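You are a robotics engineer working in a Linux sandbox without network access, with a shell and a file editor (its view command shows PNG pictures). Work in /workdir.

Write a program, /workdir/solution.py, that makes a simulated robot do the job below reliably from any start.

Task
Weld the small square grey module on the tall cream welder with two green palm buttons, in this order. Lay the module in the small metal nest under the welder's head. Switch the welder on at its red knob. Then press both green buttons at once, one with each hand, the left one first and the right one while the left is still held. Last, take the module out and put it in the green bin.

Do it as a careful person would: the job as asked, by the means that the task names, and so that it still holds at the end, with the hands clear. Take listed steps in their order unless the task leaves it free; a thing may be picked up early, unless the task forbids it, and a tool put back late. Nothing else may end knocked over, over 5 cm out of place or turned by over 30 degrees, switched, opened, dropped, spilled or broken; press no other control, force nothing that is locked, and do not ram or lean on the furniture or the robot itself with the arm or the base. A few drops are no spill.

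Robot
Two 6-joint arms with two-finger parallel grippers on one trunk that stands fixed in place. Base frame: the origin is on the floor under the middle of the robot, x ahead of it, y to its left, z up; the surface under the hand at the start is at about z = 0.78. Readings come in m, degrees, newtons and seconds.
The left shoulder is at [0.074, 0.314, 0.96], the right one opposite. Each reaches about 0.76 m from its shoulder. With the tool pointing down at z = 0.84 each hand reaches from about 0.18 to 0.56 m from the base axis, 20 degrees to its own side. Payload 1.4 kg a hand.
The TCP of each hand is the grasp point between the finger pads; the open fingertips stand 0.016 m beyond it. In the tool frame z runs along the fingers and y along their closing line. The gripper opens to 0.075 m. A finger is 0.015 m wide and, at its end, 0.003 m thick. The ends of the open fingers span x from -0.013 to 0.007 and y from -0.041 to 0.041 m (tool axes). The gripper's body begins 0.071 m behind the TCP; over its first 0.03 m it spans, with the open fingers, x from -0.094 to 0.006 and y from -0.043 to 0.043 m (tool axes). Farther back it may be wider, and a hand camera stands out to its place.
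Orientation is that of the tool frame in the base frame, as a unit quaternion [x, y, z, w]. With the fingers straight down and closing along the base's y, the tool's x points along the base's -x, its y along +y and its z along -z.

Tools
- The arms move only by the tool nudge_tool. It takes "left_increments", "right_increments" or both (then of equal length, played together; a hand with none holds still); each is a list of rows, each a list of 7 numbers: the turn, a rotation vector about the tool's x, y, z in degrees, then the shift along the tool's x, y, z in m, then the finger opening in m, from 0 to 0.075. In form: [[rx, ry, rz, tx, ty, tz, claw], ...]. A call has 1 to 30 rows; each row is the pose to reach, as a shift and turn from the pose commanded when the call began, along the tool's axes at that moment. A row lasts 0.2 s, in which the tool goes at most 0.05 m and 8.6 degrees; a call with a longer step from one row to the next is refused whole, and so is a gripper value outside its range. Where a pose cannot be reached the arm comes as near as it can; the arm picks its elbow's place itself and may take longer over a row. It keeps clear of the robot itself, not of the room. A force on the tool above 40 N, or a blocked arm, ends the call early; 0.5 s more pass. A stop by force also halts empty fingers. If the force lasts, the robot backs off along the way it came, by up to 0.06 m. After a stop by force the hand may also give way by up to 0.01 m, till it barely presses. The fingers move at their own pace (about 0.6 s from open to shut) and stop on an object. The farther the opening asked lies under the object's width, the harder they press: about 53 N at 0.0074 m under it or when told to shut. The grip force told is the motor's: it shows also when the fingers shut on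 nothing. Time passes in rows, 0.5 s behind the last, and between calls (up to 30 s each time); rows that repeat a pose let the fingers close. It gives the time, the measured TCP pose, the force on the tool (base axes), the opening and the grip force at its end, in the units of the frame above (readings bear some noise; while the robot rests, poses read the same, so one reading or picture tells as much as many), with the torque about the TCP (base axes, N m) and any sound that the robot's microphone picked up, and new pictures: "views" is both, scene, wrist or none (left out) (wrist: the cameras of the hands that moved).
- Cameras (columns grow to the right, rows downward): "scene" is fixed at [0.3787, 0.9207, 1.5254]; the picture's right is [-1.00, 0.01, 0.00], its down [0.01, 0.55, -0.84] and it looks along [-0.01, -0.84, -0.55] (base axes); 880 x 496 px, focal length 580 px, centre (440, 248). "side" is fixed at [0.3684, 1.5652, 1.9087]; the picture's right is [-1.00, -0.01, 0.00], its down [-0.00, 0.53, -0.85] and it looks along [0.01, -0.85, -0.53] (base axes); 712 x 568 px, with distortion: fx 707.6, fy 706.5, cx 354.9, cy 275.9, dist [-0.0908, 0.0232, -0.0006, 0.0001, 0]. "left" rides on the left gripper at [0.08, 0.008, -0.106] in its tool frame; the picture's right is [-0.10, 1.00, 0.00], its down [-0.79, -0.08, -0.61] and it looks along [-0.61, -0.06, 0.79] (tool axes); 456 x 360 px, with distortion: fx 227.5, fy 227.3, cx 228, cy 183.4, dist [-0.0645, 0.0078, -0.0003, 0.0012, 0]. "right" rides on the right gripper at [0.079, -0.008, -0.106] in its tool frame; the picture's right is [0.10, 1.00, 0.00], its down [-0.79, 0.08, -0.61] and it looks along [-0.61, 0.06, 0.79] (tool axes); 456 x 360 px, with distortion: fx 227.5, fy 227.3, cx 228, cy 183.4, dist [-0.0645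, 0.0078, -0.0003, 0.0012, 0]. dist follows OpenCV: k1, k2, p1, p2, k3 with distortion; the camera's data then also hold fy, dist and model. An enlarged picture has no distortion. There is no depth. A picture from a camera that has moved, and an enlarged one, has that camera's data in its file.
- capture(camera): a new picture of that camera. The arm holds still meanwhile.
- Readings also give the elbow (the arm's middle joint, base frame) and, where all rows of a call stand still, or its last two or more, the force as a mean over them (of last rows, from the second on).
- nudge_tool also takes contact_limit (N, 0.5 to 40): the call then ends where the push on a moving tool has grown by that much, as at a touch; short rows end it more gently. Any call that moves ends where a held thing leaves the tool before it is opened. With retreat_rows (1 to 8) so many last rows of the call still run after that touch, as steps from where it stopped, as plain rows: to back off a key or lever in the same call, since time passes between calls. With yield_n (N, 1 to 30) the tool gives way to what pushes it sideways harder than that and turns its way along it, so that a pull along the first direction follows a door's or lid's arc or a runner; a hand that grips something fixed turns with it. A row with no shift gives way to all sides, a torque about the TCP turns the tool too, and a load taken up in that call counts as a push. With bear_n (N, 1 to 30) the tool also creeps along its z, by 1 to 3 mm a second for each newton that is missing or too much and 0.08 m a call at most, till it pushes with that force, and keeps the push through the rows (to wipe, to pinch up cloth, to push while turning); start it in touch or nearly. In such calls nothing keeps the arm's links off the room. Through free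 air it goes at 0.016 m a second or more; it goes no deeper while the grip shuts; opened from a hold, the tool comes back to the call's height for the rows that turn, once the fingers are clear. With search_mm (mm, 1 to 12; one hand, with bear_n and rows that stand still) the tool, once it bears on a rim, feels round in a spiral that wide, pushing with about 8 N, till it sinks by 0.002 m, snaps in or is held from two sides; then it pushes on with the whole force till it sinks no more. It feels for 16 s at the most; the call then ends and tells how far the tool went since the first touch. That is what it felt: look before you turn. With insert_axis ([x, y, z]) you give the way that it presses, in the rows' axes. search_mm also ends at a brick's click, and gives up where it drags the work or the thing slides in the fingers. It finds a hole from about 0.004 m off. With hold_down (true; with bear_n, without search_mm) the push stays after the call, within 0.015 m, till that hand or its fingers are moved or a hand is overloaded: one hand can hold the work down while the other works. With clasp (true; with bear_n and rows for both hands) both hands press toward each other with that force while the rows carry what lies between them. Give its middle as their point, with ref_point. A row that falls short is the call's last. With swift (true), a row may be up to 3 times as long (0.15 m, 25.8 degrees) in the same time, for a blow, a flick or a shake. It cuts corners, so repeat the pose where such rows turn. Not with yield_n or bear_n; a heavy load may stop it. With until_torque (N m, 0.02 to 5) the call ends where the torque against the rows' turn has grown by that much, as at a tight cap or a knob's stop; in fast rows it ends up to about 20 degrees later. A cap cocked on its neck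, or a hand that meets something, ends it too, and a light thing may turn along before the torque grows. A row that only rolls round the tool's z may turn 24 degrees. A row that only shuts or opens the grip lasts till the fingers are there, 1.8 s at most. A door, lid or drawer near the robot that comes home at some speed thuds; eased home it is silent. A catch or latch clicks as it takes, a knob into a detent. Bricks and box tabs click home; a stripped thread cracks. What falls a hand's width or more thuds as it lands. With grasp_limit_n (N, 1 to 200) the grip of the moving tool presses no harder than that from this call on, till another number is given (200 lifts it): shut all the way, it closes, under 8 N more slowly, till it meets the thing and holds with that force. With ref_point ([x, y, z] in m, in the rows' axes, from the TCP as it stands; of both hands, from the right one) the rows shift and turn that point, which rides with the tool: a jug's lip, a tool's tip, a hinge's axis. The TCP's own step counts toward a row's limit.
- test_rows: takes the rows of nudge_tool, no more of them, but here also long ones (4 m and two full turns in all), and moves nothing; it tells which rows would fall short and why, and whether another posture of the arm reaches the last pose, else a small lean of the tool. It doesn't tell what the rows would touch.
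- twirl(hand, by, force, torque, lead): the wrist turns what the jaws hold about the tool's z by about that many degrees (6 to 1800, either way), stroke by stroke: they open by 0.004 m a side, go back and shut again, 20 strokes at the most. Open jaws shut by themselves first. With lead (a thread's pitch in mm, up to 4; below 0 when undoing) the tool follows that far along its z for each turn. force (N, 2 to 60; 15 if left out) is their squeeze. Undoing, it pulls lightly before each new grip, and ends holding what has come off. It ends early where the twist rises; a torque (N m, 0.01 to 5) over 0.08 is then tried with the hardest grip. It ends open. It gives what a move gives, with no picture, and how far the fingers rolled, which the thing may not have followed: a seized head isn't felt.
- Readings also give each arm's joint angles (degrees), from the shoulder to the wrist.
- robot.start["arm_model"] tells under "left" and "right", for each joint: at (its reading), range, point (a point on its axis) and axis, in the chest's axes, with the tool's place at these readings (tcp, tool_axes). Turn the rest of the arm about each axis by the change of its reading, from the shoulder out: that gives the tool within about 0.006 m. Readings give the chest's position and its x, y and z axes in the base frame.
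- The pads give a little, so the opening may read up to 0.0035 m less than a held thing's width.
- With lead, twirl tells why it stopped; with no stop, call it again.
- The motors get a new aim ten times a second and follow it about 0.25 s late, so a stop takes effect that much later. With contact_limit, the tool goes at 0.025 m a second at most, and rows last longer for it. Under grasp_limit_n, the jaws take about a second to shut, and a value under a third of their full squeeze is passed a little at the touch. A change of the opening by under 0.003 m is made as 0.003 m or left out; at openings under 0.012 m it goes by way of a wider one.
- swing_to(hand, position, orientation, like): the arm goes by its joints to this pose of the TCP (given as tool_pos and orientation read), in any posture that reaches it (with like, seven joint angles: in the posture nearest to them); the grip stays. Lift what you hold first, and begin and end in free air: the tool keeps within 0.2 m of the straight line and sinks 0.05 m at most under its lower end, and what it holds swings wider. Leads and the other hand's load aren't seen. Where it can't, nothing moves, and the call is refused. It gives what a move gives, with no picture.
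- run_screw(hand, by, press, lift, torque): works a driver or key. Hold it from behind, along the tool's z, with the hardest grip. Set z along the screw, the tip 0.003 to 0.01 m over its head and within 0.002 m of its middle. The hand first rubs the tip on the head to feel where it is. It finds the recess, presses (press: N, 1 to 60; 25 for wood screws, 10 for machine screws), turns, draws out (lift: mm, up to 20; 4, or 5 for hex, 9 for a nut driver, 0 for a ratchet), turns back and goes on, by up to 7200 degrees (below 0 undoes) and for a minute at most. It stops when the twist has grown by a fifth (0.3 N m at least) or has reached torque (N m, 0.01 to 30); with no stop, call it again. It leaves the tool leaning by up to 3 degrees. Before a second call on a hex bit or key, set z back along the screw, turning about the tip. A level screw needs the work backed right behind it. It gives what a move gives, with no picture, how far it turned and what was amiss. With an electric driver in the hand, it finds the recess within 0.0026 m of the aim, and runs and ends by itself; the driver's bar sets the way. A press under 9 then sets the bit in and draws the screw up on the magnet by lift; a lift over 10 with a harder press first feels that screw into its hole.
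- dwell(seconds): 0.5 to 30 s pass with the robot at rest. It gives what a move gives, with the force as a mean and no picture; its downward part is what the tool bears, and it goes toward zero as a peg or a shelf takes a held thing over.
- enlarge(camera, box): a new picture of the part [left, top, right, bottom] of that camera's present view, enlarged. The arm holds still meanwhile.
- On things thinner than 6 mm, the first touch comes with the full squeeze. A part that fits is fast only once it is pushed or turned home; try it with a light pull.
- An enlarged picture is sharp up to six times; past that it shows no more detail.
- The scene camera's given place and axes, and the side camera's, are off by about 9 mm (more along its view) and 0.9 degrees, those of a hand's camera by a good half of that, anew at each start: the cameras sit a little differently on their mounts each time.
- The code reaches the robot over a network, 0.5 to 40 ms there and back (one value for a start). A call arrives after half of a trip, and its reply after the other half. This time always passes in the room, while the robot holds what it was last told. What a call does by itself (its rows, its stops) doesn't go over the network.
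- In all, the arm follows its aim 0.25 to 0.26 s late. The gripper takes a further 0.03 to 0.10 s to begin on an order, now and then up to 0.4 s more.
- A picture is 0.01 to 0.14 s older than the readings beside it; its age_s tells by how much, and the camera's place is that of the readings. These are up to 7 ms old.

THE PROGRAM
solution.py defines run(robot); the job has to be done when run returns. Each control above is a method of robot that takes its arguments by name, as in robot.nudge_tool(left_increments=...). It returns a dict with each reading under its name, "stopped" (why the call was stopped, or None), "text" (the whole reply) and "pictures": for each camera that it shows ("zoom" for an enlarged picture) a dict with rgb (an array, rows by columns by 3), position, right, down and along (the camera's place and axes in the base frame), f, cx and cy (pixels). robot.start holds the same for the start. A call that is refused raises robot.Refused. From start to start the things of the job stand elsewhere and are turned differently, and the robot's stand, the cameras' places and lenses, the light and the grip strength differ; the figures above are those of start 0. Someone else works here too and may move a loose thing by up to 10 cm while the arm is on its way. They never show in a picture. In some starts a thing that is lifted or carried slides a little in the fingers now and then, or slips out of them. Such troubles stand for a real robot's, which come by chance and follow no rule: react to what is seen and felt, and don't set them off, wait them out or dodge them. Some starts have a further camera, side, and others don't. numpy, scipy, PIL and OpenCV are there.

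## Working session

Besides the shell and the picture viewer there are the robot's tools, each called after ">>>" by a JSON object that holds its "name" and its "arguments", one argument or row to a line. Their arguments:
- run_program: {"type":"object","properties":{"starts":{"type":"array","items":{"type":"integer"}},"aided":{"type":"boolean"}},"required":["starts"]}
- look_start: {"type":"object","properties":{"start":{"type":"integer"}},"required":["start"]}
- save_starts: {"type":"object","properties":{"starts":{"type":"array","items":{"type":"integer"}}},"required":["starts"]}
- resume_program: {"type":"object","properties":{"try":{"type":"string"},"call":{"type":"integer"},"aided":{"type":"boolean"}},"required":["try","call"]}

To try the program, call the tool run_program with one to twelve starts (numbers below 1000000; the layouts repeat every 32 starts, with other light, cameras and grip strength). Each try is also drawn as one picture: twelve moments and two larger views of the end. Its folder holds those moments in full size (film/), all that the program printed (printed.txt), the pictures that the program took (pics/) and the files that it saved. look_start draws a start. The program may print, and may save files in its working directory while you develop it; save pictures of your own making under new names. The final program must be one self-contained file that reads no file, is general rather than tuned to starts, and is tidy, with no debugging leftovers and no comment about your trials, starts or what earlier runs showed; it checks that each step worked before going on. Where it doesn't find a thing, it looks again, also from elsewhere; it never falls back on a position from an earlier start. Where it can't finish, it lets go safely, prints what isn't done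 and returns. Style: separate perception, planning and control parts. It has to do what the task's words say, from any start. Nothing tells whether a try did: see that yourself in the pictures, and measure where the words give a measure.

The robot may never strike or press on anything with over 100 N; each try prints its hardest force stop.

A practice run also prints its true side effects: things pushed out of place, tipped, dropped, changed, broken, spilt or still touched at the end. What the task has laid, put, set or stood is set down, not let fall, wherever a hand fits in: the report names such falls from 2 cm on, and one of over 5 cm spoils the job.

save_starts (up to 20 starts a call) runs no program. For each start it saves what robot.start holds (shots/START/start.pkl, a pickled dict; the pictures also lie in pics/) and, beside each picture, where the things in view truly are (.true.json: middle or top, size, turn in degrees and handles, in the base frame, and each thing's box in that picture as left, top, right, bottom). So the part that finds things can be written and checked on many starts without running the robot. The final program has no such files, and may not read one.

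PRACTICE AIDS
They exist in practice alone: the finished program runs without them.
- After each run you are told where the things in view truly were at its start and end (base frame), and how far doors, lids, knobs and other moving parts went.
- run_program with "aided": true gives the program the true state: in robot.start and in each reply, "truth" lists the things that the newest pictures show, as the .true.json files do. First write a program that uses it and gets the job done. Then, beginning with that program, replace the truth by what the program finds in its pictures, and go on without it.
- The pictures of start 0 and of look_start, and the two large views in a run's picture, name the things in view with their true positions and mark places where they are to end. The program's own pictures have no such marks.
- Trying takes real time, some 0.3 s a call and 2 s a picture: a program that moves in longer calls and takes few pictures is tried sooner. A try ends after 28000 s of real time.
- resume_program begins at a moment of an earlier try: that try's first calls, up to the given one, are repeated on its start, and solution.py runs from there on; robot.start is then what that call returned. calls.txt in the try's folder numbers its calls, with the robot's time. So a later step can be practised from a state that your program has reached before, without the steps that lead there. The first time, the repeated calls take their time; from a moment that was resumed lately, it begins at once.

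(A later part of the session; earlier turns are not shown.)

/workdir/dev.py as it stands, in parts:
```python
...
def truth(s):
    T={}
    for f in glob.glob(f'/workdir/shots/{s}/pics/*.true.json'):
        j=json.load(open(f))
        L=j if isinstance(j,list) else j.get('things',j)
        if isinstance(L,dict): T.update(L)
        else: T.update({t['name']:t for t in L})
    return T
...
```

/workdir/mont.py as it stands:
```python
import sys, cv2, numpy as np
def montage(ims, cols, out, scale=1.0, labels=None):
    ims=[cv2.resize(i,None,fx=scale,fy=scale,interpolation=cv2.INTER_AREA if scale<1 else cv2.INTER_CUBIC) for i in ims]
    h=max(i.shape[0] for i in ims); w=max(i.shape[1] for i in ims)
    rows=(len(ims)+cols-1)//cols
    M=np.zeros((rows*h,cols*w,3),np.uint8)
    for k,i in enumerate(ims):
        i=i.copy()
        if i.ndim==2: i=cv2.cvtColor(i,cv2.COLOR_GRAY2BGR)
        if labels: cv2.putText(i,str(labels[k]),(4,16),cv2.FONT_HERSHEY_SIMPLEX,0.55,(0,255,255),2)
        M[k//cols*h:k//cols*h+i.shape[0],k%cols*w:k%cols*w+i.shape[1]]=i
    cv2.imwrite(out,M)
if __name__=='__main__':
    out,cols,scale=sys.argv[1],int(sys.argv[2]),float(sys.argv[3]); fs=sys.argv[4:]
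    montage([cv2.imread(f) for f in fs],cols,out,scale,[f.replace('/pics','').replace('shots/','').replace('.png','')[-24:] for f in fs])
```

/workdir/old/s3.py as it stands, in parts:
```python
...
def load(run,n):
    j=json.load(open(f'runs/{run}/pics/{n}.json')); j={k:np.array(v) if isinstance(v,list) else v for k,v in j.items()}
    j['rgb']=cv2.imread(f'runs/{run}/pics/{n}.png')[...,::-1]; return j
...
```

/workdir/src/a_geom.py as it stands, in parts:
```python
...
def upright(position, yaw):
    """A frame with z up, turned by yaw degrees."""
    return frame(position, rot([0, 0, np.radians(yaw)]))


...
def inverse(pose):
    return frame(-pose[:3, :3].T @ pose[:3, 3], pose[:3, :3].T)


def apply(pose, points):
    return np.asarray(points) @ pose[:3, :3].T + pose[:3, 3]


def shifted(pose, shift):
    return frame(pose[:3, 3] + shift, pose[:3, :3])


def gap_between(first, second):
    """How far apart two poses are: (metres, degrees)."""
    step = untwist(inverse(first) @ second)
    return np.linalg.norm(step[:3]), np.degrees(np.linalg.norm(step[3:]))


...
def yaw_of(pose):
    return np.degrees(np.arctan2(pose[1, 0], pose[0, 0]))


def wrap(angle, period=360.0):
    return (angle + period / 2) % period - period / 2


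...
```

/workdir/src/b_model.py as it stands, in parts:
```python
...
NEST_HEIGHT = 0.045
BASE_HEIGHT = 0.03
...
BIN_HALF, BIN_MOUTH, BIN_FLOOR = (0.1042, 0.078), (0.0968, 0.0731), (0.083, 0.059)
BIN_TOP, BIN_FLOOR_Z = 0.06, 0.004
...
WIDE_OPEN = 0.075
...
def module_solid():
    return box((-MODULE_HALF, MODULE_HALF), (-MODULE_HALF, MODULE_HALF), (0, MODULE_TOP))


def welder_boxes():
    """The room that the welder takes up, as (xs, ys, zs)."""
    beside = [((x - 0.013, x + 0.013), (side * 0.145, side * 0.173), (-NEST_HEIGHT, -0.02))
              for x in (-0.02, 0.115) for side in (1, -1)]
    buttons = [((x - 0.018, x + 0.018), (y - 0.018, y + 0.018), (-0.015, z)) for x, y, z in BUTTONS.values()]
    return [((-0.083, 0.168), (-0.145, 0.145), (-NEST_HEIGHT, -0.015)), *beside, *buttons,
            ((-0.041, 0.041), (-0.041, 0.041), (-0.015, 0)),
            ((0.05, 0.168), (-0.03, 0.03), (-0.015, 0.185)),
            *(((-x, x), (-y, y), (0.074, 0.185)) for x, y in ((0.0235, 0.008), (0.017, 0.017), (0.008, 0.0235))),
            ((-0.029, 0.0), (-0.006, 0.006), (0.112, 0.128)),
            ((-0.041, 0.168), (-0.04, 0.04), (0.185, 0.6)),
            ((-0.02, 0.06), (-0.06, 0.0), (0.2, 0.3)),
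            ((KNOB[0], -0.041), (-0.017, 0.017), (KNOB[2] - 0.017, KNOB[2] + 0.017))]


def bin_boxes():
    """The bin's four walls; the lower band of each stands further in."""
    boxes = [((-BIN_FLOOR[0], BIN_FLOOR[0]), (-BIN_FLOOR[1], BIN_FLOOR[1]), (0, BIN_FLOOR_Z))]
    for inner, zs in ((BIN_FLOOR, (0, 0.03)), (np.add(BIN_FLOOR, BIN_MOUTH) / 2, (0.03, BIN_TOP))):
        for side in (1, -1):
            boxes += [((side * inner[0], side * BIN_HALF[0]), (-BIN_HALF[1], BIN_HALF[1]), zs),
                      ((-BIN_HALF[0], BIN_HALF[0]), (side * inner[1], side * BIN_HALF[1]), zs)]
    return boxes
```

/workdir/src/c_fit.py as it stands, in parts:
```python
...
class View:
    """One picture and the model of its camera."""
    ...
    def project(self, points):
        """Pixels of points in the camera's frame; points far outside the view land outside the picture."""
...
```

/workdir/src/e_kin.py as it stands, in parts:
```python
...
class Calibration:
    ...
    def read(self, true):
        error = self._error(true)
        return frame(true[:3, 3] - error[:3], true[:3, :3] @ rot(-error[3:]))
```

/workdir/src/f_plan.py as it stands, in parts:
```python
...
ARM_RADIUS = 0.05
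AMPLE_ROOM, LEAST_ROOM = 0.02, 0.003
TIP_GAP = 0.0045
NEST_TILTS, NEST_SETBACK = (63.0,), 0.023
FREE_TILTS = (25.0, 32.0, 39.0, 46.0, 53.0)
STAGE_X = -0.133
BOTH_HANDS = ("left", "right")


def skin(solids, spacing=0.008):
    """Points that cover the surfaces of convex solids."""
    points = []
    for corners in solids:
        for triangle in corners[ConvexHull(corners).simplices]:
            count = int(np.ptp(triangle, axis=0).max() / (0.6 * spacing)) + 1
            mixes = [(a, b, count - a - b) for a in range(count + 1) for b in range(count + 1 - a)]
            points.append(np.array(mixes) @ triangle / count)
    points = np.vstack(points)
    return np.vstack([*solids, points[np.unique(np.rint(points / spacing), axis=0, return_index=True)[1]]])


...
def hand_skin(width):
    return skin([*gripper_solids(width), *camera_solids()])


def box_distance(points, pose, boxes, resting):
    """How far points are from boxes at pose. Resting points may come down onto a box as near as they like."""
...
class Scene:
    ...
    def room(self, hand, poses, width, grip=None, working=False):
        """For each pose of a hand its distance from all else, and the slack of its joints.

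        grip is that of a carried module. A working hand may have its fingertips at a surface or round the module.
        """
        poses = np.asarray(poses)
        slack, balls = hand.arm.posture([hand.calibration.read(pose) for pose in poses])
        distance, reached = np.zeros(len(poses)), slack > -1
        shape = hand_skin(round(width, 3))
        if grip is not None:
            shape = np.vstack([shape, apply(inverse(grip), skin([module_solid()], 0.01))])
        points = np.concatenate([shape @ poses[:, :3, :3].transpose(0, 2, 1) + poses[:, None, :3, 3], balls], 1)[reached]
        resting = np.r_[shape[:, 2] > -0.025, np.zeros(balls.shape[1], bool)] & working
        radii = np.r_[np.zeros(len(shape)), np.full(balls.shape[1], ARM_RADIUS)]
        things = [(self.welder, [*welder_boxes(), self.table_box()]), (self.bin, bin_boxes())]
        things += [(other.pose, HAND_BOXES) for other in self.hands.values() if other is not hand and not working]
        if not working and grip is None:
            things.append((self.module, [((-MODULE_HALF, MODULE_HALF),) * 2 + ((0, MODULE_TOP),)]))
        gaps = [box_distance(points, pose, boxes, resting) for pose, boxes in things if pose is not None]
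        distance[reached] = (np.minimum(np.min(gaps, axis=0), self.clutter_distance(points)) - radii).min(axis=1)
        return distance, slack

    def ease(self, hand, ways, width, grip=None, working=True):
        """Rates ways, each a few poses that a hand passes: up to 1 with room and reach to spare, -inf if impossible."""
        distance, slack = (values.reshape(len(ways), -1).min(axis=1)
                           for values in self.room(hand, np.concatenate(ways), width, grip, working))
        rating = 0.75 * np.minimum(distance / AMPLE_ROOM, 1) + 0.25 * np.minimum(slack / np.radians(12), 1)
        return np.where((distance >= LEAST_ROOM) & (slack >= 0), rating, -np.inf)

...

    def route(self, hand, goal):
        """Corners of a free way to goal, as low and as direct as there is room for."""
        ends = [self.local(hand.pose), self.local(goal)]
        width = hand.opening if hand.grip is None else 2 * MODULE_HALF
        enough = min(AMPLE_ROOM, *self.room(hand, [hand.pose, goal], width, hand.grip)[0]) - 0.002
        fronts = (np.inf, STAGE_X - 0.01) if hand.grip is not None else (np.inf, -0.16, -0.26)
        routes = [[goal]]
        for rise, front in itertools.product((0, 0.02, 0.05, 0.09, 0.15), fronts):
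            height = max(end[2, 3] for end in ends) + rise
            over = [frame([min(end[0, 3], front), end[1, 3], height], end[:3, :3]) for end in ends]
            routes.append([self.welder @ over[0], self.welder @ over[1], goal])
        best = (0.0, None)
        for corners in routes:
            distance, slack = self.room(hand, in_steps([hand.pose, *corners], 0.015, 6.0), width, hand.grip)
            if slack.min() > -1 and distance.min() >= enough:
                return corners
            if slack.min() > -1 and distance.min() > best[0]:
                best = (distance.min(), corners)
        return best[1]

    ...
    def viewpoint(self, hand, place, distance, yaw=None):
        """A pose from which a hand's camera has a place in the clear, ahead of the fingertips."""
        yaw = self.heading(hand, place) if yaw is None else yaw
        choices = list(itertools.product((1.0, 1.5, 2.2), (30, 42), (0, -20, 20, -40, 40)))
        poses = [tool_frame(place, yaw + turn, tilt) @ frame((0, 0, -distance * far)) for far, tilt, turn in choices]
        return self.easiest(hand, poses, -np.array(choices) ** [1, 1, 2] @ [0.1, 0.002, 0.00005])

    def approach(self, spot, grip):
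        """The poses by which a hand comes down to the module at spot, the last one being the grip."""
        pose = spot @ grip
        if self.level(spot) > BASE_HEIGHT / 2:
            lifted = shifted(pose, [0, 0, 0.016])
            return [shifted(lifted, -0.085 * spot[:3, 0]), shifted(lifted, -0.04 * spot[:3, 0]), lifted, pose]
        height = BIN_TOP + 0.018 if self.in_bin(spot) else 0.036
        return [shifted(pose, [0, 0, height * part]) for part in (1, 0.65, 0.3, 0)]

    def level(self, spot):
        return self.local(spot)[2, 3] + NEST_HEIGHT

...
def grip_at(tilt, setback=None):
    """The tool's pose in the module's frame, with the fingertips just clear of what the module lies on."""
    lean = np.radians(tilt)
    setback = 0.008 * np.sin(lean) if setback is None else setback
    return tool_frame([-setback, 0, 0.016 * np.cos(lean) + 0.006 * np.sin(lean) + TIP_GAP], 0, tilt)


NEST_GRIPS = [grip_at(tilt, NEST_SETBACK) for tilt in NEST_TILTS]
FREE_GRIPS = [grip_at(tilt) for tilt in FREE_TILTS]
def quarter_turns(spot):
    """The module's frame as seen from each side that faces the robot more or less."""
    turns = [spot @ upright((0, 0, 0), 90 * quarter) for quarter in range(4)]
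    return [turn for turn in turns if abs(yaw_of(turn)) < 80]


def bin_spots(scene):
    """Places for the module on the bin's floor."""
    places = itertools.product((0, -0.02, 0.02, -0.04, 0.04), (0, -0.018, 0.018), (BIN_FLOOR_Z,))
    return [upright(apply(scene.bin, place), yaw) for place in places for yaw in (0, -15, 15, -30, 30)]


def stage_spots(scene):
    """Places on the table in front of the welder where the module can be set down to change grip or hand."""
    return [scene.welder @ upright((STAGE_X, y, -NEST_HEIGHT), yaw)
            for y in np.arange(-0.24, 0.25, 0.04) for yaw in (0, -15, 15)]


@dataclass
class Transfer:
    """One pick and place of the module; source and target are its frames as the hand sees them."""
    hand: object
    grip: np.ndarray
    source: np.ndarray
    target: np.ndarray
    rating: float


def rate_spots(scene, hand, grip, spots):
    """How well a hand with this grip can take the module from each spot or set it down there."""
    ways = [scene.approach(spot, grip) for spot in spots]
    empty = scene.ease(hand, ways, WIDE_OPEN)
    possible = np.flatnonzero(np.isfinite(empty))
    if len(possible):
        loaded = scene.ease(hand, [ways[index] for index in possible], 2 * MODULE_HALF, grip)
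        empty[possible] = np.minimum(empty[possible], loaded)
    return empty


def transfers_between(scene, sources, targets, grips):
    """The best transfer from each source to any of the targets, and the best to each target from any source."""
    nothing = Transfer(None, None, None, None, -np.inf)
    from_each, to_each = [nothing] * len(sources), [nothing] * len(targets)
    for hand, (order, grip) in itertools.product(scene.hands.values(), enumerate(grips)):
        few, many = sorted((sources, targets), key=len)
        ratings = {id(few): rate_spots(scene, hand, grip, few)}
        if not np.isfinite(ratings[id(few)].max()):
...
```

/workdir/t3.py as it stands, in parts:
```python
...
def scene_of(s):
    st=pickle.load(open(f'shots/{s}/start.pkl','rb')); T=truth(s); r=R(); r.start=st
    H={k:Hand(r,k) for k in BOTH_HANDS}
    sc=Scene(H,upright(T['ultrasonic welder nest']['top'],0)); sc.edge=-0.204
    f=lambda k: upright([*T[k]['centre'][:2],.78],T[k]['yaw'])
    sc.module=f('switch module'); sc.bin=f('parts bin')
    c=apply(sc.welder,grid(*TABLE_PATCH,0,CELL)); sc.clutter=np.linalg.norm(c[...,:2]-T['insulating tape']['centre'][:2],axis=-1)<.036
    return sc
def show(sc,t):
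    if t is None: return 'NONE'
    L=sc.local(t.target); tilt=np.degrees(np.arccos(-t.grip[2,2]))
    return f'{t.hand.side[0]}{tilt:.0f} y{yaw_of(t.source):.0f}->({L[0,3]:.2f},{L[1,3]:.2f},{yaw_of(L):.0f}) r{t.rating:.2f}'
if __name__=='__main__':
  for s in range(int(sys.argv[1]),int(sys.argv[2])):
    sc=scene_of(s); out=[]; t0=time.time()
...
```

```bash
cd /workdir && python3 - <<'EOF'
p='/workdir/src/b_model.py'; s=open(p).read()
i=s.index('def bin_boxes')
s=s[:i]+'''def bin_boxes():
    """The bin's floor, and its flaring walls in three bands."""
    (long, wide), boxes = BIN_HALF, []
    for band in range(3):
        inner = BIN_FLOOR + np.subtract(BIN_MOUTH, BIN_FLOOR) * (band + 0.5) / 3
        zs = (band * BIN_TOP / 3, (band + 1) * BIN_TOP / 3)
        for side in (1, -1):
            boxes += [((side * inner[0], side * long), (-wide, wide), zs),
                      ((-long, long), (side * inner[1], side * wide), zs)]
    return [((-long, long), (-wide, wide), (0, BIN_FLOOR_Z)), *boxes]
'''
open(p,'w').write(s)
p='/workdir/src/f_plan.py'; s=open(p).read()
i=s.index('    def ease'); j=s.index('    def route')
s=s[:i]+'''    def cost(self, hand, ways, width, grip=None, working=True):
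        """Rates ways, each a few poses that a hand passes: 0 with room and reach to spare, inf if impossible."""
        distance, slack = (values.reshape(len(ways), -1).min(axis=1)
                           for values in self.room(hand, np.concatenate(ways), width, grip, working))
        cost = 4 * np.maximum(1 - distance / AMPLE_ROOM, 0) ** 2 + np.maximum(1 - slack / AMPLE_SLACK, 0) ** 2
        return np.where((distance >= LEAST_ROOM) & (slack >= 0), cost, np.inf)

    def easiest(self, hand, poses, costs=0.0):
        """The best of some poses in free air, or None."""
        costs = costs + self.cost(hand, [[pose] for pose in poses], hand.opening, working=False)
        return poses[np.argmin(costs)] if np.isfinite(costs.min()) else None

'''+s[j:]
s=s.replace("AMPLE_ROOM, LEAST_ROOM = 0.02, 0.003\n","AMPLE_ROOM, LEAST_ROOM = 0.02, 0.003\nAMPLE_SLACK = np.radians(12)\nRELEASE_OPENING = 0.064\n")
s=s.replace("-np.array(choices) ** [1, 1, 2] @ [0.1, 0.002, 0.00005]","np.array(choices) ** [1, 1, 2] @ [0.3, 0.005, 0.0001]")
s=s.replace("for part in (1, 0.65, 0.3, 0)]","for part in (1, 0)]")
s=s.replace("return [shifted(lifted, -0.085 * spot[:3, 0]), shifted(lifted, -0.04 * spot[:3, 0]), lifted, pose]","return [shifted(lifted, -0.085 * spot[:3, 0]), lifted, pose]")
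s=s.replace("def skin(solids, spacing=0.008)","def skin(solids, spacing=0.01)").replace("skin([module_solid()], 0.01)","skin([module_solid()])")
s=s.replace("FREE_TILTS = (25.0, 32.0, 39.0, 46.0, 53.0)","FREE_TILTS = (25.0, 31.0, 36.0, 40.0, 44.0, 50.0)")
i=s.index('def bin_spots')
s=s[:i]+'''def bin_spots(scene):
    """Places for the module on the bin's floor."""
    places = itertools.product(np.arange(-0.045, 0.046, 0.009), (0, -0.012, 0.012, -0.024, 0.024), (BIN_FLOOR_Z,))
    yaws = wrap(yaw_of(scene.bin) + np.arange(0, 180, 15), 180)
    return [upright(apply(scene.bin, place), yaw) for place in places for yaw in yaws if abs(yaw) < 50]


def stage_spots(scene):
    """Places on the table in front of the welder where the module can be set down to change grip or hand."""
    return [scene.welder @ upright((STAGE_X, y, -NEST_HEIGHT), yaw)
            for y in np.arange(-0.24, 0.25, 0.04) for yaw in (0, -15, 15)]


@dataclass
class Transfer:
    """One pick and place of the module; source and target are its frames as the hand sees them."""
    hand: object
    grip: np.ndarray
    source: np.ndarray
    target: np.ndarray
    cost: float


def taking_costs(scene, hand, grip, spots):
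    return scene.cost(hand, [scene.approach(spot, grip) for spot in spots], WIDE_OPEN)


def putting_costs(scene, hand, grip, spots):
    return scene.cost(hand, [scene.approach(spot, grip) for spot in spots], RELEASE_OPENING, grip)


def carrying_costs(spot, others):
    return np.array([REGRASP_COST + 2 * gap_between(spot, other)[0] for other in others])


def best_transfer(scene, hand, grip, targets, costs):
    """The cheapest transfer with this hand and grip, given what it costs to end at each of the targets."""
    sources = quarter_turns(scene.module)
    taking = taking_costs(scene, hand, grip, sources)
    costs = costs + carrying_costs(scene.module, targets) + tilt_cost(grip)
    return Transfer(hand, grip, sources[np.argmin(taking)], targets[np.argmin(costs)], taking.min() + costs.min())


def tilt_cost(grip):
    """Upright grips are preferred: they see the module better and keep the camera off the table."""
    return 0.7 * (1 + grip[2, 2])


def plan_transfer(scene, targets, grips):
    """The next transfer that takes the module to one of the targets, straight or by way of the table."""
    stages, transfers = stage_spots(scene), []
    onward = np.full(len(stages), np.inf)
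    for hand, grip in itertools.product(scene.hands.values(), grips):
        putting = putting_costs(scene, hand, grip, targets)
        if np.isfinite(putting.min()):
            transfers.append(best_transfer(scene, hand, grip, targets, putting))
            rest = carrying_costs(targets[np.argmin(putting)], stages) + putting.min() + tilt_cost(grip)
            onward = np.minimum(onward, taking_costs(scene, hand, grip, stages) + rest)
    on_welder = scene.level(scene.module) > BASE_HEIGHT / 2
    for hand, grip in itertools.product(scene.hands.values(), NEST_GRIPS if on_welder else FREE_GRIPS):
        transfers.append(best_transfer(scene, hand, grip, stages, putting_costs(scene, hand, grip, stages) + onward))
    best = min(transfers, key=lambda transfer: transfer.cost)
    return best if np.isfinite(best.cost) else None
'''
s=s.replace("STAGE_X = -0.133\n","STAGE_X = -0.133\nREGRASP_COST = 0.3\n")
open(p,'w').write(s)
s=open('/workdir/t3.py').read().replace('r{t.rating:.2f}','c{t.cost:.1f} d{1e3*sc.room(t.hand,sc.approach(t.source,t.grip),.075,None,True)[0].min():.0f}/{1e3*sc.room(t.hand,sc.approach(t.target,t.grip),RELEASE_OPENING,t.grip,True)[0].min():.0f}').replace('for s in range(int(sys.argv[1]),int(sys.argv[2]))','for s in map(int,sys.argv[1:])')
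open('/workdir/t3.py','w').write(s)
EOF
(python3 t3.py 4 12 29 7 > tmp/p0.txt 2>&1 &) ; python3 t3.py 8 14 20 18 17; sleep 5; cat tmp/p0.txt
python3 - <<'EOF'
from dev import *
ims=[]
for s,cam in ((4,'left'),(4,'side'),(12,'side'),(29,'side')):
    st=pickle.load(open(f'shots/{s}/start.pkl','rb')); v=View(st['pictures'][cam]); c=v.project(apply(inverse(v.pose),truth(s)['switch module']['centre'])).astype(int)
    ims.append(cv2.resize(v.rgb[max(0,c[1]-40):c[1]+40,max(0,c[0]-50):c[0]+50,::-1],None,fx=4,fy=4,interpolation=cv2.INTER_CUBIC))
montage(ims,4,'tmp/a.png')
EOF
```

```text
8 l25 y14->(-0.13,0.12,0) c3.1 d17/24 | l63 y0->(0.00,0.00,0) c2.4 d27/9 | l63 y0->(-0.13,-0.12,0) c5.5 d9/24 | r50 y0->(0.09,-0.30,0) c3.1 d36/9 5
14 l25 y4->(-0.13,0.20,0) c3.1 d45/38 | l63 y0->(0.00,0.00,0) c2.5 d27/9 | l63 y0->(-0.13,-0.12,0) c6.2 d9/24 | r50 y0->(0.09,-0.30,0) c3.8 d36/4 5
20 l25 y25->(-0.13,0.16,0) c3.0 d35/24 | l63 y0->(0.00,0.00,0) c2.4 d27/9 | l63 y0->(-0.13,-0.16,0) c3.8 d9/24 | r40 y0->(-0.02,-0.30,-10) c1.3 d37/13 6
18 l40 y0->(-0.13,0.16,0) c3.3 d38/24 | l63 y0->(0.00,0.00,0) c2.4 d27/9 | l63 y0->(-0.13,-0.16,0) c3.7 d9/24 | r36 y0->(-0.04,-0.29,29) c1.3 d34/13 7
17 l63 y-6->(0.00,0.00,0) c2.3 d27/9 | r63 y0->(-0.13,-0.24,0) c3.9 d9/27 | r31 y0->(-0.06,-0.52,16) c1.3 d43/14 7
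4 l50 y-41->(-0.13,0.12,0) c6.0 d3/24 | l63 y0->(0.00,0.00,0) c2.4 d27/9 | l63 y0->(-0.13,-0.08,-15) c3.1 d9/18 | r25 y-15->(-0.10,-0.25,-0) c0.7 d21/19 9
12 NONE | l63 y0->(-0.13,-0.20,-15) c3.5 d9/24 | r31 y-15->(-0.05,-0.30,-19) c1.0 d26/14 6
29 l50 y-31->(-0.13,0.12,0) c4.8 d7/24 | l63 y0->(0.00,0.00,0) c2.4 d27/9 | l63 y0->(-0.13,-0.16,0) c3.2 d9/24 | r31 y0->(-0.05,-0.30,15) c0.7 d20/19 8
7 l63 y-41->(0.00,0.00,0) c2.3 d21/9 | l63 y0->(-0.13,-0.16,0) c3.1 d9/24 | r25 y0->(-0.09,-0.34,-40) c0.7 d34/24 7
```

View /workdir/tmp/a.png

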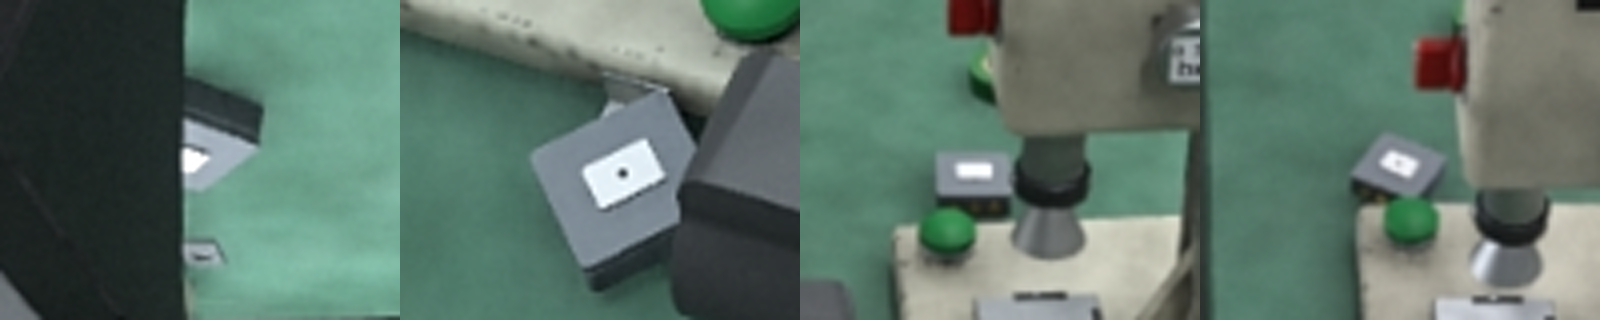

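```bash
cd /workdir && python3 - <<'EOF'
p='/workdir/src/b_model.py'; s=open(p).read()
s=s.replace("beside = [((x - 0.013, x + 0.013), (side * 0.145, side * 0.173), (-NEST_HEIGHT, -0.02))\n              for x in","feet = [((x - 0.013, x + 0.013), (side * 0.145, side * 0.173), (-NEST_HEIGHT, 0.002 - NEST_HEIGHT))\n            for x in").replace("*beside, *buttons","*feet, *buttons")
open(p,'w').write(s)
EOF
cat > t4.py <<'EOF'
from t3 import *
sc=scene_of(14); h=sc.hands['right']
spots=[upright(apply(sc.bin,(x,y,.004)),yaw) for x in np.arange(-.052,.02,.003) for y in (0,-.008,-.016) for yaw in (0,8)]
for tilt in range(36,58,2):
    g=grip_at(tilt); ways=[sc.approach(s,g) for s in spots]
    d,sl=(v.reshape(len(ways),-1).min(1) for v in sc.room(h,np.concatenate(ways),RELEASE_OPENING,g,True))
    out=[]
    for m in (0,-8):
        k=np.argmax(np.where(sl>np.radians(m),d,-1)); p=ways[k][-1]
        sh=np.vstack([hand_skin(.064),apply(inverse(g),skin([module_solid()]))]); D=box_distance(apply(p,sh),sc.bin,bin_boxes(),sh[:,2]>-.025)
        out.append((round(d[k]*1e3,1),round(np.degrees(sl[k])),(inverse(sc.bin)@spots[k])[:2,3].round(3).tolist(),sh[D.argmin()].round(3).tolist()))
    print(tilt,str(out).replace('np.float64',''))
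EOF
python3 t4.py; python3 t3.py 4 12 29
```

```text
36 [((0.0), -57, [-0.052, 0.0], [0.006, -0.054, -0.051]), ((0.0), -57, [-0.052, 0.0], [0.006, -0.054, -0.051])]
38 [((0.0), -57, [-0.052, 0.0], [0.006, -0.054, -0.051]), ((0.0), -57, [-0.052, 0.0], [0.006, -0.054, -0.051])]
40 [((0.0), -57, [-0.052, 0.0], [0.006, -0.054, -0.051]), ((0.0), -57, [-0.052, 0.0], [0.006, -0.054, -0.051])]
42 [((0.0), 1, [-0.052, -0.016], [0.003, -0.056, -0.044]), ((0.0), -3, [-0.052, 0.0], [0.003, 0.056, -0.044])]
44 [((3.0), 1, [-0.046, -0.008], [0.004, -0.059, -0.053]), ((3.9), -5, [-0.043, -0.008], [0.004, -0.059, -0.053])]
46 [((2.6), 0, [-0.037, -0.008], [0.008, -0.045, -0.064]), ((2.8), -6, [-0.034, -0.008], [0.006, -0.062, -0.062])]
48 [((3.5), 2, [-0.031, 0.0], [0.008, -0.017, -0.067]), ((6.0), -4, [-0.028, 0.0], [0.008, -0.017, -0.067])]
50 [((6.6), 1, [-0.022, 0.0], [0.008, -0.045, -0.074]), ((8.6), -6, [-0.019, 0.0], [0.008, 0.0, -0.076])]
52 [((8.4), 4, [-0.016, 0.0], [0.008, 0.0, -0.076]), ((8.7), -1, [-0.013, 0.0], [0.006, 0.062, -0.062])]
54 [((6.7), 6, [-0.01, 0.0], [0.008, -0.045, -0.084]), ((6.7), 6, [-0.01, 0.0], [0.008, -0.045, -0.084])]
56 [((0.8), 21, [-0.019, 0.0], [0.008, 0.0, -0.076]), ((0.8), 21, [-0.019, 0.0], [0.008, 0.0, -0.076])]
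4 l50 y-41->(-0.13,0.12,0) c6.0 d3/24 | l63 y0->(0.00,0.00,0) c2.4 d27/9 | l63 y0->(-0.13,-0.08,-15) c3.1 d9/18 | r25 y-15->(-0.10,-0.25,-0) c0.7 d21/19 8
12 l36 y-4->(-0.13,0.12,0) c3.1 d22/24 | l63 y0->(0.00,0.00,0) c2.4 d27/9 | l63 y0->(-0.13,-0.20,-15) c3.5 d9/24 | r31 y-15->(-0.05,-0.30,-19) c1.0 d26/14 7
29 l50 y-31->(-0.13,0.12,0) c4.8 d7/24 | l63 y0->(0.00,0.00,0) c2.4 d27/9 | l63 y0->(-0.13,-0.16,0) c3.2 d9/24 | r31 y0->(-0.05,-0.30,15) c0.7 d20/19 8
```

```bash
cd /workdir && ls -la . src && cat src/a_geom.py src/b_model.py
```

```text
.:
total 136
drwxr-xr-x  9 agent agent  4096 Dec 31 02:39 .
drwxr-xr-x 22 root  root   4096 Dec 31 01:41 ..
-rw-r--r--  1 agent agent  3017 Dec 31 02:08 ba.py
-rw-r--r--  1 agent agent  1317 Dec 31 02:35 dev.py
-rw-r--r--  1 agent agent  1301 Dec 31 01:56 dump.py
-rw-r--r--  1 agent agent  2447 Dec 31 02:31 exp.py
-rw-r--r--  1 agent agent  1921 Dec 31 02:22 geo.py
-rw-r--r--  1 agent agent  2724 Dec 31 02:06 geo2.py
-rw-r--r--  1 agent agent  2090 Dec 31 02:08 geo3.py
-rw-r--r--  1 agent agent  3967 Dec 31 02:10 geo4.py
-rw-r--r--  1 agent agent  2553 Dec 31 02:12 geo5.py
-rw-r--r--  1 agent agent  3651 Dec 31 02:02 lib.py
-rw-r--r--  1 agent agent   898 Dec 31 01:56 mont.py
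drwxr-xr-x  3 agent agent  4096 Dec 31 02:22 old
drwxr-xr-x  2 agent agent  4096 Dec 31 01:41 pics
drwxr-xr-x 30 agent agent  4096 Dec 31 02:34 runs
drwxr-xr-x 42 agent agent  4096 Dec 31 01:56 shots
-rw-r--r--  1 agent agent 37094 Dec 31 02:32 solution.py
drwxr-xr-x  2 agent agent  4096 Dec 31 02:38 src
drwxr-xr-x  3 agent agent  4096 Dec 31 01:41 start0
-rw-r--r--  1 agent agent   466 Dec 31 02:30 t1.py
-rw-r--r--  1 agent agent  1124 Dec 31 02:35 t2.py
-rw-r--r--  1 agent agent  1454 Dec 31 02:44 t3.py
-rw-r--r--  1 agent agent   813 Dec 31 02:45 t4.py
drwxr-xr-x  2 agent agent  4096 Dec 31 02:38 tmp

src:
total 68
drwxr-xr-x 2 agent agent  4096 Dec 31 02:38 .
drwxr-xr-x 9 agent agent  4096 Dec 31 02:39 ..
-rw-r--r-- 1 agent agent  3195 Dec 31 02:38 a_geom.py
-rw-r--r-- 1 agent agent  7335 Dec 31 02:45 b_model.py
-rw-r--r-- 1 agent agent 10647 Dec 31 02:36 c_fit.py
-rw-r--r-- 1 agent agent  7013 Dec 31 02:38 d_find.py
-rw-r--r-- 1 agent agent  4907 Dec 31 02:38 e_kin.py
-rw-r--r-- 1 agent agent 11652 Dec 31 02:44 f_plan.py
-rw-r--r-- 1 agent agent  5844 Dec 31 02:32 g_hand.py
import functools
import itertools
from dataclasses import dataclass

import cv2
import numpy as np
from scipy.ndimage import map_coordinates, maximum_filter
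from scipy.spatial import ConvexHull
from scipy.spatial.transform import Rotation


# ---------------------------------------------------------------- geometry

def rot(vector):
    """Rotation matrix of a rotation vector in radians."""
    return cv2.Rodrigues(np.asarray(vector, float))[0]


def rotvec(matrix):
    return Rotation.from_matrix(matrix).as_rotvec()


def frame(position=(0, 0, 0), rotation=np.eye(3)):
    pose = np.eye(4)
    pose[:3, :3], pose[:3, 3] = rotation, position
    return pose


def upright(position, yaw):
    """A frame with z up, turned by yaw degrees."""
    return frame(position, rot([0, 0, np.radians(yaw)]))


def tool_frame(position, yaw, tilt, roll=0.0):
    """A tool pose whose fingers lean by tilt degrees from straight down towards the heading yaw."""
    return frame(position, Rotation.from_euler("ZYZ", [yaw, 180 - tilt, roll], degrees=True).as_matrix())


def twist(six):
    """The pose made of a shift and a rotation vector."""
    return frame(six[:3], rot(six[3:]))


def untwist(pose):
    return np.r_[pose[:3, 3], rotvec(pose[:3, :3])]


def inverse(pose):
    return frame(-pose[:3, :3].T @ pose[:3, 3], pose[:3, :3].T)


def apply(pose, points):
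    return np.asarray(points) @ pose[:3, :3].T + pose[:3, 3]


def shifted(pose, shift):
    return frame(pose[:3, 3] + shift, pose[:3, :3])


def gap_between(first, second):
    """How far apart two poses are: (metres, degrees)."""
    step = untwist(inverse(first) @ second)
    return np.linalg.norm(step[:3]), np.degrees(np.linalg.norm(step[3:]))


def in_steps(corners, metres, degrees):
    """The poses after the first on straight lines through corners, at most so far apart."""
    poses = []
    for first, second in zip(corners, corners[1:]):
        count = max(1, int(np.ceil(max(np.divide(gap_between(first, second), (metres, degrees))))))
        step = untwist(inverse(first) @ second)
        poses += [first @ twist(step * (k + 1) / count) for k in range(count)]
    return poses


def yaw_of(pose):
    return np.degrees(np.arctan2(pose[1, 0], pose[0, 0]))


def wrap(angle, period=360.0):
    return (angle + period / 2) % period - period / 2


def box(xs, ys, zs):
    return np.array(list(itertools.product(xs, ys, zs)), float)


def lathe(centre, profile, axis=2, sides=24):
    """Corners of a solid of revolution; profile lists (radius, height along the axis)."""
    angle = np.arange(sides) * 2 * np.pi / sides
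    rings = [np.c_[r * np.cos(angle), r * np.sin(angle), np.full(sides, h)] for r, h in profile]
    return np.roll(np.vstack(rings), axis - 2, axis=1) + centre


def slab(half_x, half_y, radius, zs):
    """Corners of a box with rounded upright edges."""
    angle = np.radians([0, 30, 60, 90])
    arc = np.c_[half_x - radius + radius * np.cos(angle), half_y - radius + radius * np.sin(angle)]
    return np.array([[sx * x, sy * y, z] for sx in (1, -1) for sy in (1, -1) for x, y in arc for z in zs])


def planes_of(corners):
    return np.unique(ConvexHull(corners).equations.round(9), axis=0)


# ---------------------------------------------------------------- shapes of the things and of the hand
# The welder's frame has its origin in the middle of the nest's top, with x away from the robot.
# The module's and the bin's frames lie in the middle of their bottoms.

TABLE_Z = 0.78
NEST_HEIGHT = 0.045
BASE_HEIGHT = 0.03
BUTTONS = {"left": np.array([-0.05, 0.115, 0.009]), "right": np.array([-0.05, -0.115, 0.009])}
KNOB = np.array([-0.066, 0.0, 0.245])
KNOB_ON = 90.0
MODULE_HALF, MODULE_TOP = 0.026, 0.0185
BIN_HALF, BIN_MOUTH, BIN_FLOOR = (0.1042, 0.078), (0.0968, 0.0731), (0.083, 0.059)
BIN_TOP, BIN_FLOOR_Z = 0.06, 0.004
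CLUTTER_TOP = 0.022
WIDE_OPEN = 0.075
HAND_BOXES = [((-0.13, 0.01), (-0.07, 0.07), (-0.28, 0.02)), ((0, 0.11), (-0.025, 0.025), (-0.14, -0.095))]

GREEN = (-0.5, 1.0, -0.5)
RED = (1.0, -0.6, -0.4)
DARK = (-0.3, -0.4, -0.3)
BRIGHT = (0.3, 0.4, 0.3)
GREY = (0.8, -1.0, 0.2)
DEEP_GREEN = (0.0, 0.9, -0.9)


class Part:
    """A convex piece of a thing, and how its edge shows: the colour mix that is higher inside it.

    A part with no colour only hides others. only picks the outline points to use and most limits their number;
    facing keeps the side of a level outline that is near to the camera (1) or far from it (-1).
    """

    def __init__(self, corners, colour=None, signed=True, only=None, most=90, facing=0):
        self.corners, self.colour, self.signed = corners, colour, signed
        self.only, self.most, self.facing = only, most, facing
        solid = np.linalg.matrix_rank(corners - corners[0], tol=1e-6) == 3
        self.planes = planes_of(corners) if solid else None


def knob_parts(angle):
    turn = frame((0, 0, KNOB[2]), rot([np.radians(angle), 0, 0]))
    disc = lathe((0, 0, 0), [(0.0172, -0.0454), (0.0172, -0.0411)], axis=0)
    bar = box((KNOB[0], -0.0454), (-0.0046, 0.0046), (-0.017, 0.017))
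    return [Part(apply(turn, disc), RED, only=lambda spots: np.abs(apply(inverse(turn), spots)[:, 1]) > 0.007),
            Part(apply(turn, bar), RED, only=lambda spots: spots[:, 0] < -0.055)]


def welder_parts(knob_angle=0.0):
    dome = [(0.0193, -0.0068), (0.0193, 0.0011), (0.016, 0.0052), (0.0073, 0.0088), (0.001, 0.0091)]
    wide, narrow = (-0.0412, 0.0412), (-0.0385, 0.0385)
    plate = np.vstack([box(wide, narrow, (-0.015, -0.0027)), box(narrow, wide, (-0.015, -0.0027)),
                       box(narrow, narrow, (0,))])
    return [*(Part(lathe(top * [1, 1, 0], dome, sides=16), GREEN) for top in BUTTONS.values()),
            *(Part(box((-0.0135, 0.0197), (side * 0.0336, side * 0.0394), (0, 0.0023)), DARK) for side in (1, -1)),
            Part(box((0.0337, 0.0394), (-0.0196, 0.0196), (0, 0.0023)), DARK),
            Part(plate, BRIGHT, signed=False, most=150),
            Part(lathe((0, 0, 0), [(0.0239, 0.0742), (0.0115, 0.1026)]), BRIGHT, signed=False),
            Part(lathe((0, 0, 0), [(0.0236, 0.1119), (0.0236, 0.1274)]), DARK),
            Part(lathe((0, 0, 0), [(0.02, 0.1274), (0.02, 0.19)]), BRIGHT, signed=False,
                 only=lambda spots: np.abs(spots[:, 2] - 0.155) < 0.02),
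            Part(box((-0.038, 0.165), (-0.037, 0.037), (0.185, 0.44))),
            *knob_parts(knob_angle)]


def module_parts(on_table):
    """On the green table the module's body stands out by its colour, on the welder by its shade."""
    body = slab(MODULE_HALF, MODULE_HALF, 0.0034, (0, MODULE_TOP))
    return [Part(body, GREY, most=160) if on_table else Part(body, BRIGHT, signed=False, most=160),
            Part(slab(MODULE_HALF, MODULE_HALF, 0.0034, (MODULE_TOP,)), BRIGHT, signed=on_table, most=120),
            Part(slab(0.0122, 0.0092, 0.0015, (MODULE_TOP + 0.002,)), BRIGHT)]


def bin_parts():
    body = np.vstack([slab(0.099, 0.075, 0.012, (BIN_TOP - 0.004,)), slab(0.0863, 0.0626, 0.012, (0,))])
    return [Part(body, DEEP_GREEN, only=lambda spots: spots[:, 2] < 0.045, most=120),
            Part(slab(*BIN_HALF, 0.014, (BIN_TOP,)), BRIGHT, most=160, facing=1),
            Part(slab(*BIN_MOUTH, 0.01, (BIN_TOP,)), DARK, most=160, facing=-1)]


def finger_parts(width):
    parts = []
    for side in (1, -1):
        def finger(*rings):
            return np.array([[x, side * (width / 2 + y), z] for ring in rings for x, y, z in ring])

        tip = [(0.0057, 0, 0.016), (0.0057, 0.0028, 0.016), (-0.006, 0, 0.0153), (-0.006, 0.0028, 0.0153)]
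        kink = [(0.006, 0, -0.0106), (0.006, 0.0073, -0.0106), (-0.026, 0, -0.0106), (-0.026, 0.005, -0.0106)]
        root = [(0.0055, 0.002, -0.058), (0.0055, 0.0275, -0.058), (-0.0542, 0.0034, -0.036), (-0.0542, 0.008, -0.036)]

        def clear_of_body(spots):
            outer = (np.abs(spots[:, 1]) > width / 2 + 0.008) & (spots[:, 2] > -0.05) & (spots[:, 0] > 0)
            return (spots[:, 2] < -0.012) & ((spots[:, 2] > -0.033) | outer)

        parts += [Part(finger(tip, kink), DARK, only=lambda spots: spots[:, 2] > -0.004),
                  Part(finger(kink, root), DARK, only=clear_of_body)]
    return parts


def gripper_solids(width):
    """The fingers and the gripper's body as convex solids in the tool's frame."""
    section = ((0.006, 0.016, 0.003), (-0.007, 0.016, 0.003), (0.006, -0.062, 0.03), (-0.094, -0.06, 0.02))
    fingers = [np.array([[x, side * (width / 2 + y), z] for x, z, thick in section for y in (0, thick)])
               for side in (1, -1)]
    return [*fingers, box((-0.094, 0.008), (-0.045, 0.045), (-0.11, -0.064))]


def camera_solids():
    """The hand's camera and its stalk as convex solids in the tool's frame."""
    housing = box((-0.013, 0.013), (-0.021, 0.021), (-0.013, 0.013))
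    return [box((-0.015, 0.08), (-0.012, 0.012), (-0.123, -0.108)),
            apply(frame((0.089, 0, -0.118), rot([0, -0.66, 0])), housing)]


def module_solid():
    return box((-MODULE_HALF, MODULE_HALF), (-MODULE_HALF, MODULE_HALF), (0, MODULE_TOP))


def welder_boxes():
    """The room that the welder takes up, as (xs, ys, zs)."""
    feet = [((x - 0.013, x + 0.013), (side * 0.145, side * 0.173), (-NEST_HEIGHT, 0.002 - NEST_HEIGHT))
            for x in (-0.02, 0.115) for side in (1, -1)]
    buttons = [((x - 0.018, x + 0.018), (y - 0.018, y + 0.018), (-0.015, z)) for x, y, z in BUTTONS.values()]
    return [((-0.083, 0.168), (-0.145, 0.145), (-NEST_HEIGHT, -0.015)), *feet, *buttons,
            ((-0.041, 0.041), (-0.041, 0.041), (-0.015, 0)),
            ((0.05, 0.168), (-0.03, 0.03), (-0.015, 0.185)),
            *(((-x, x), (-y, y), (0.074, 0.185)) for x, y in ((0.0235, 0.008), (0.017, 0.017), (0.008, 0.0235))),
            ((-0.029, 0.0), (-0.006, 0.006), (0.112, 0.128)),
            ((-0.041, 0.168), (-0.04, 0.04), (0.185, 0.6)),
            ((-0.02, 0.06), (-0.06, 0.0), (0.2, 0.3)),
            ((KNOB[0], -0.041), (-0.017, 0.017), (KNOB[2] - 0.017, KNOB[2] + 0.017))]


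def bin_boxes():
    """The bin's floor, and its flaring walls in three bands."""
    (long, wide), boxes = BIN_HALF, []
    for band in range(3):
        inner = BIN_FLOOR + np.subtract(BIN_MOUTH, BIN_FLOOR) * (band + 0.5) / 3
        zs = (band * BIN_TOP / 3, (band + 1) * BIN_TOP / 3)
        for side in (1, -1):
            boxes += [((side * inner[0], side * long), (-wide, wide), zs),
                      ((-long, long), (side * inner[1], side * wide), zs)]
    return [((-long, long), (-wide, wide), (0, BIN_FLOOR_Z)), *boxes]
```

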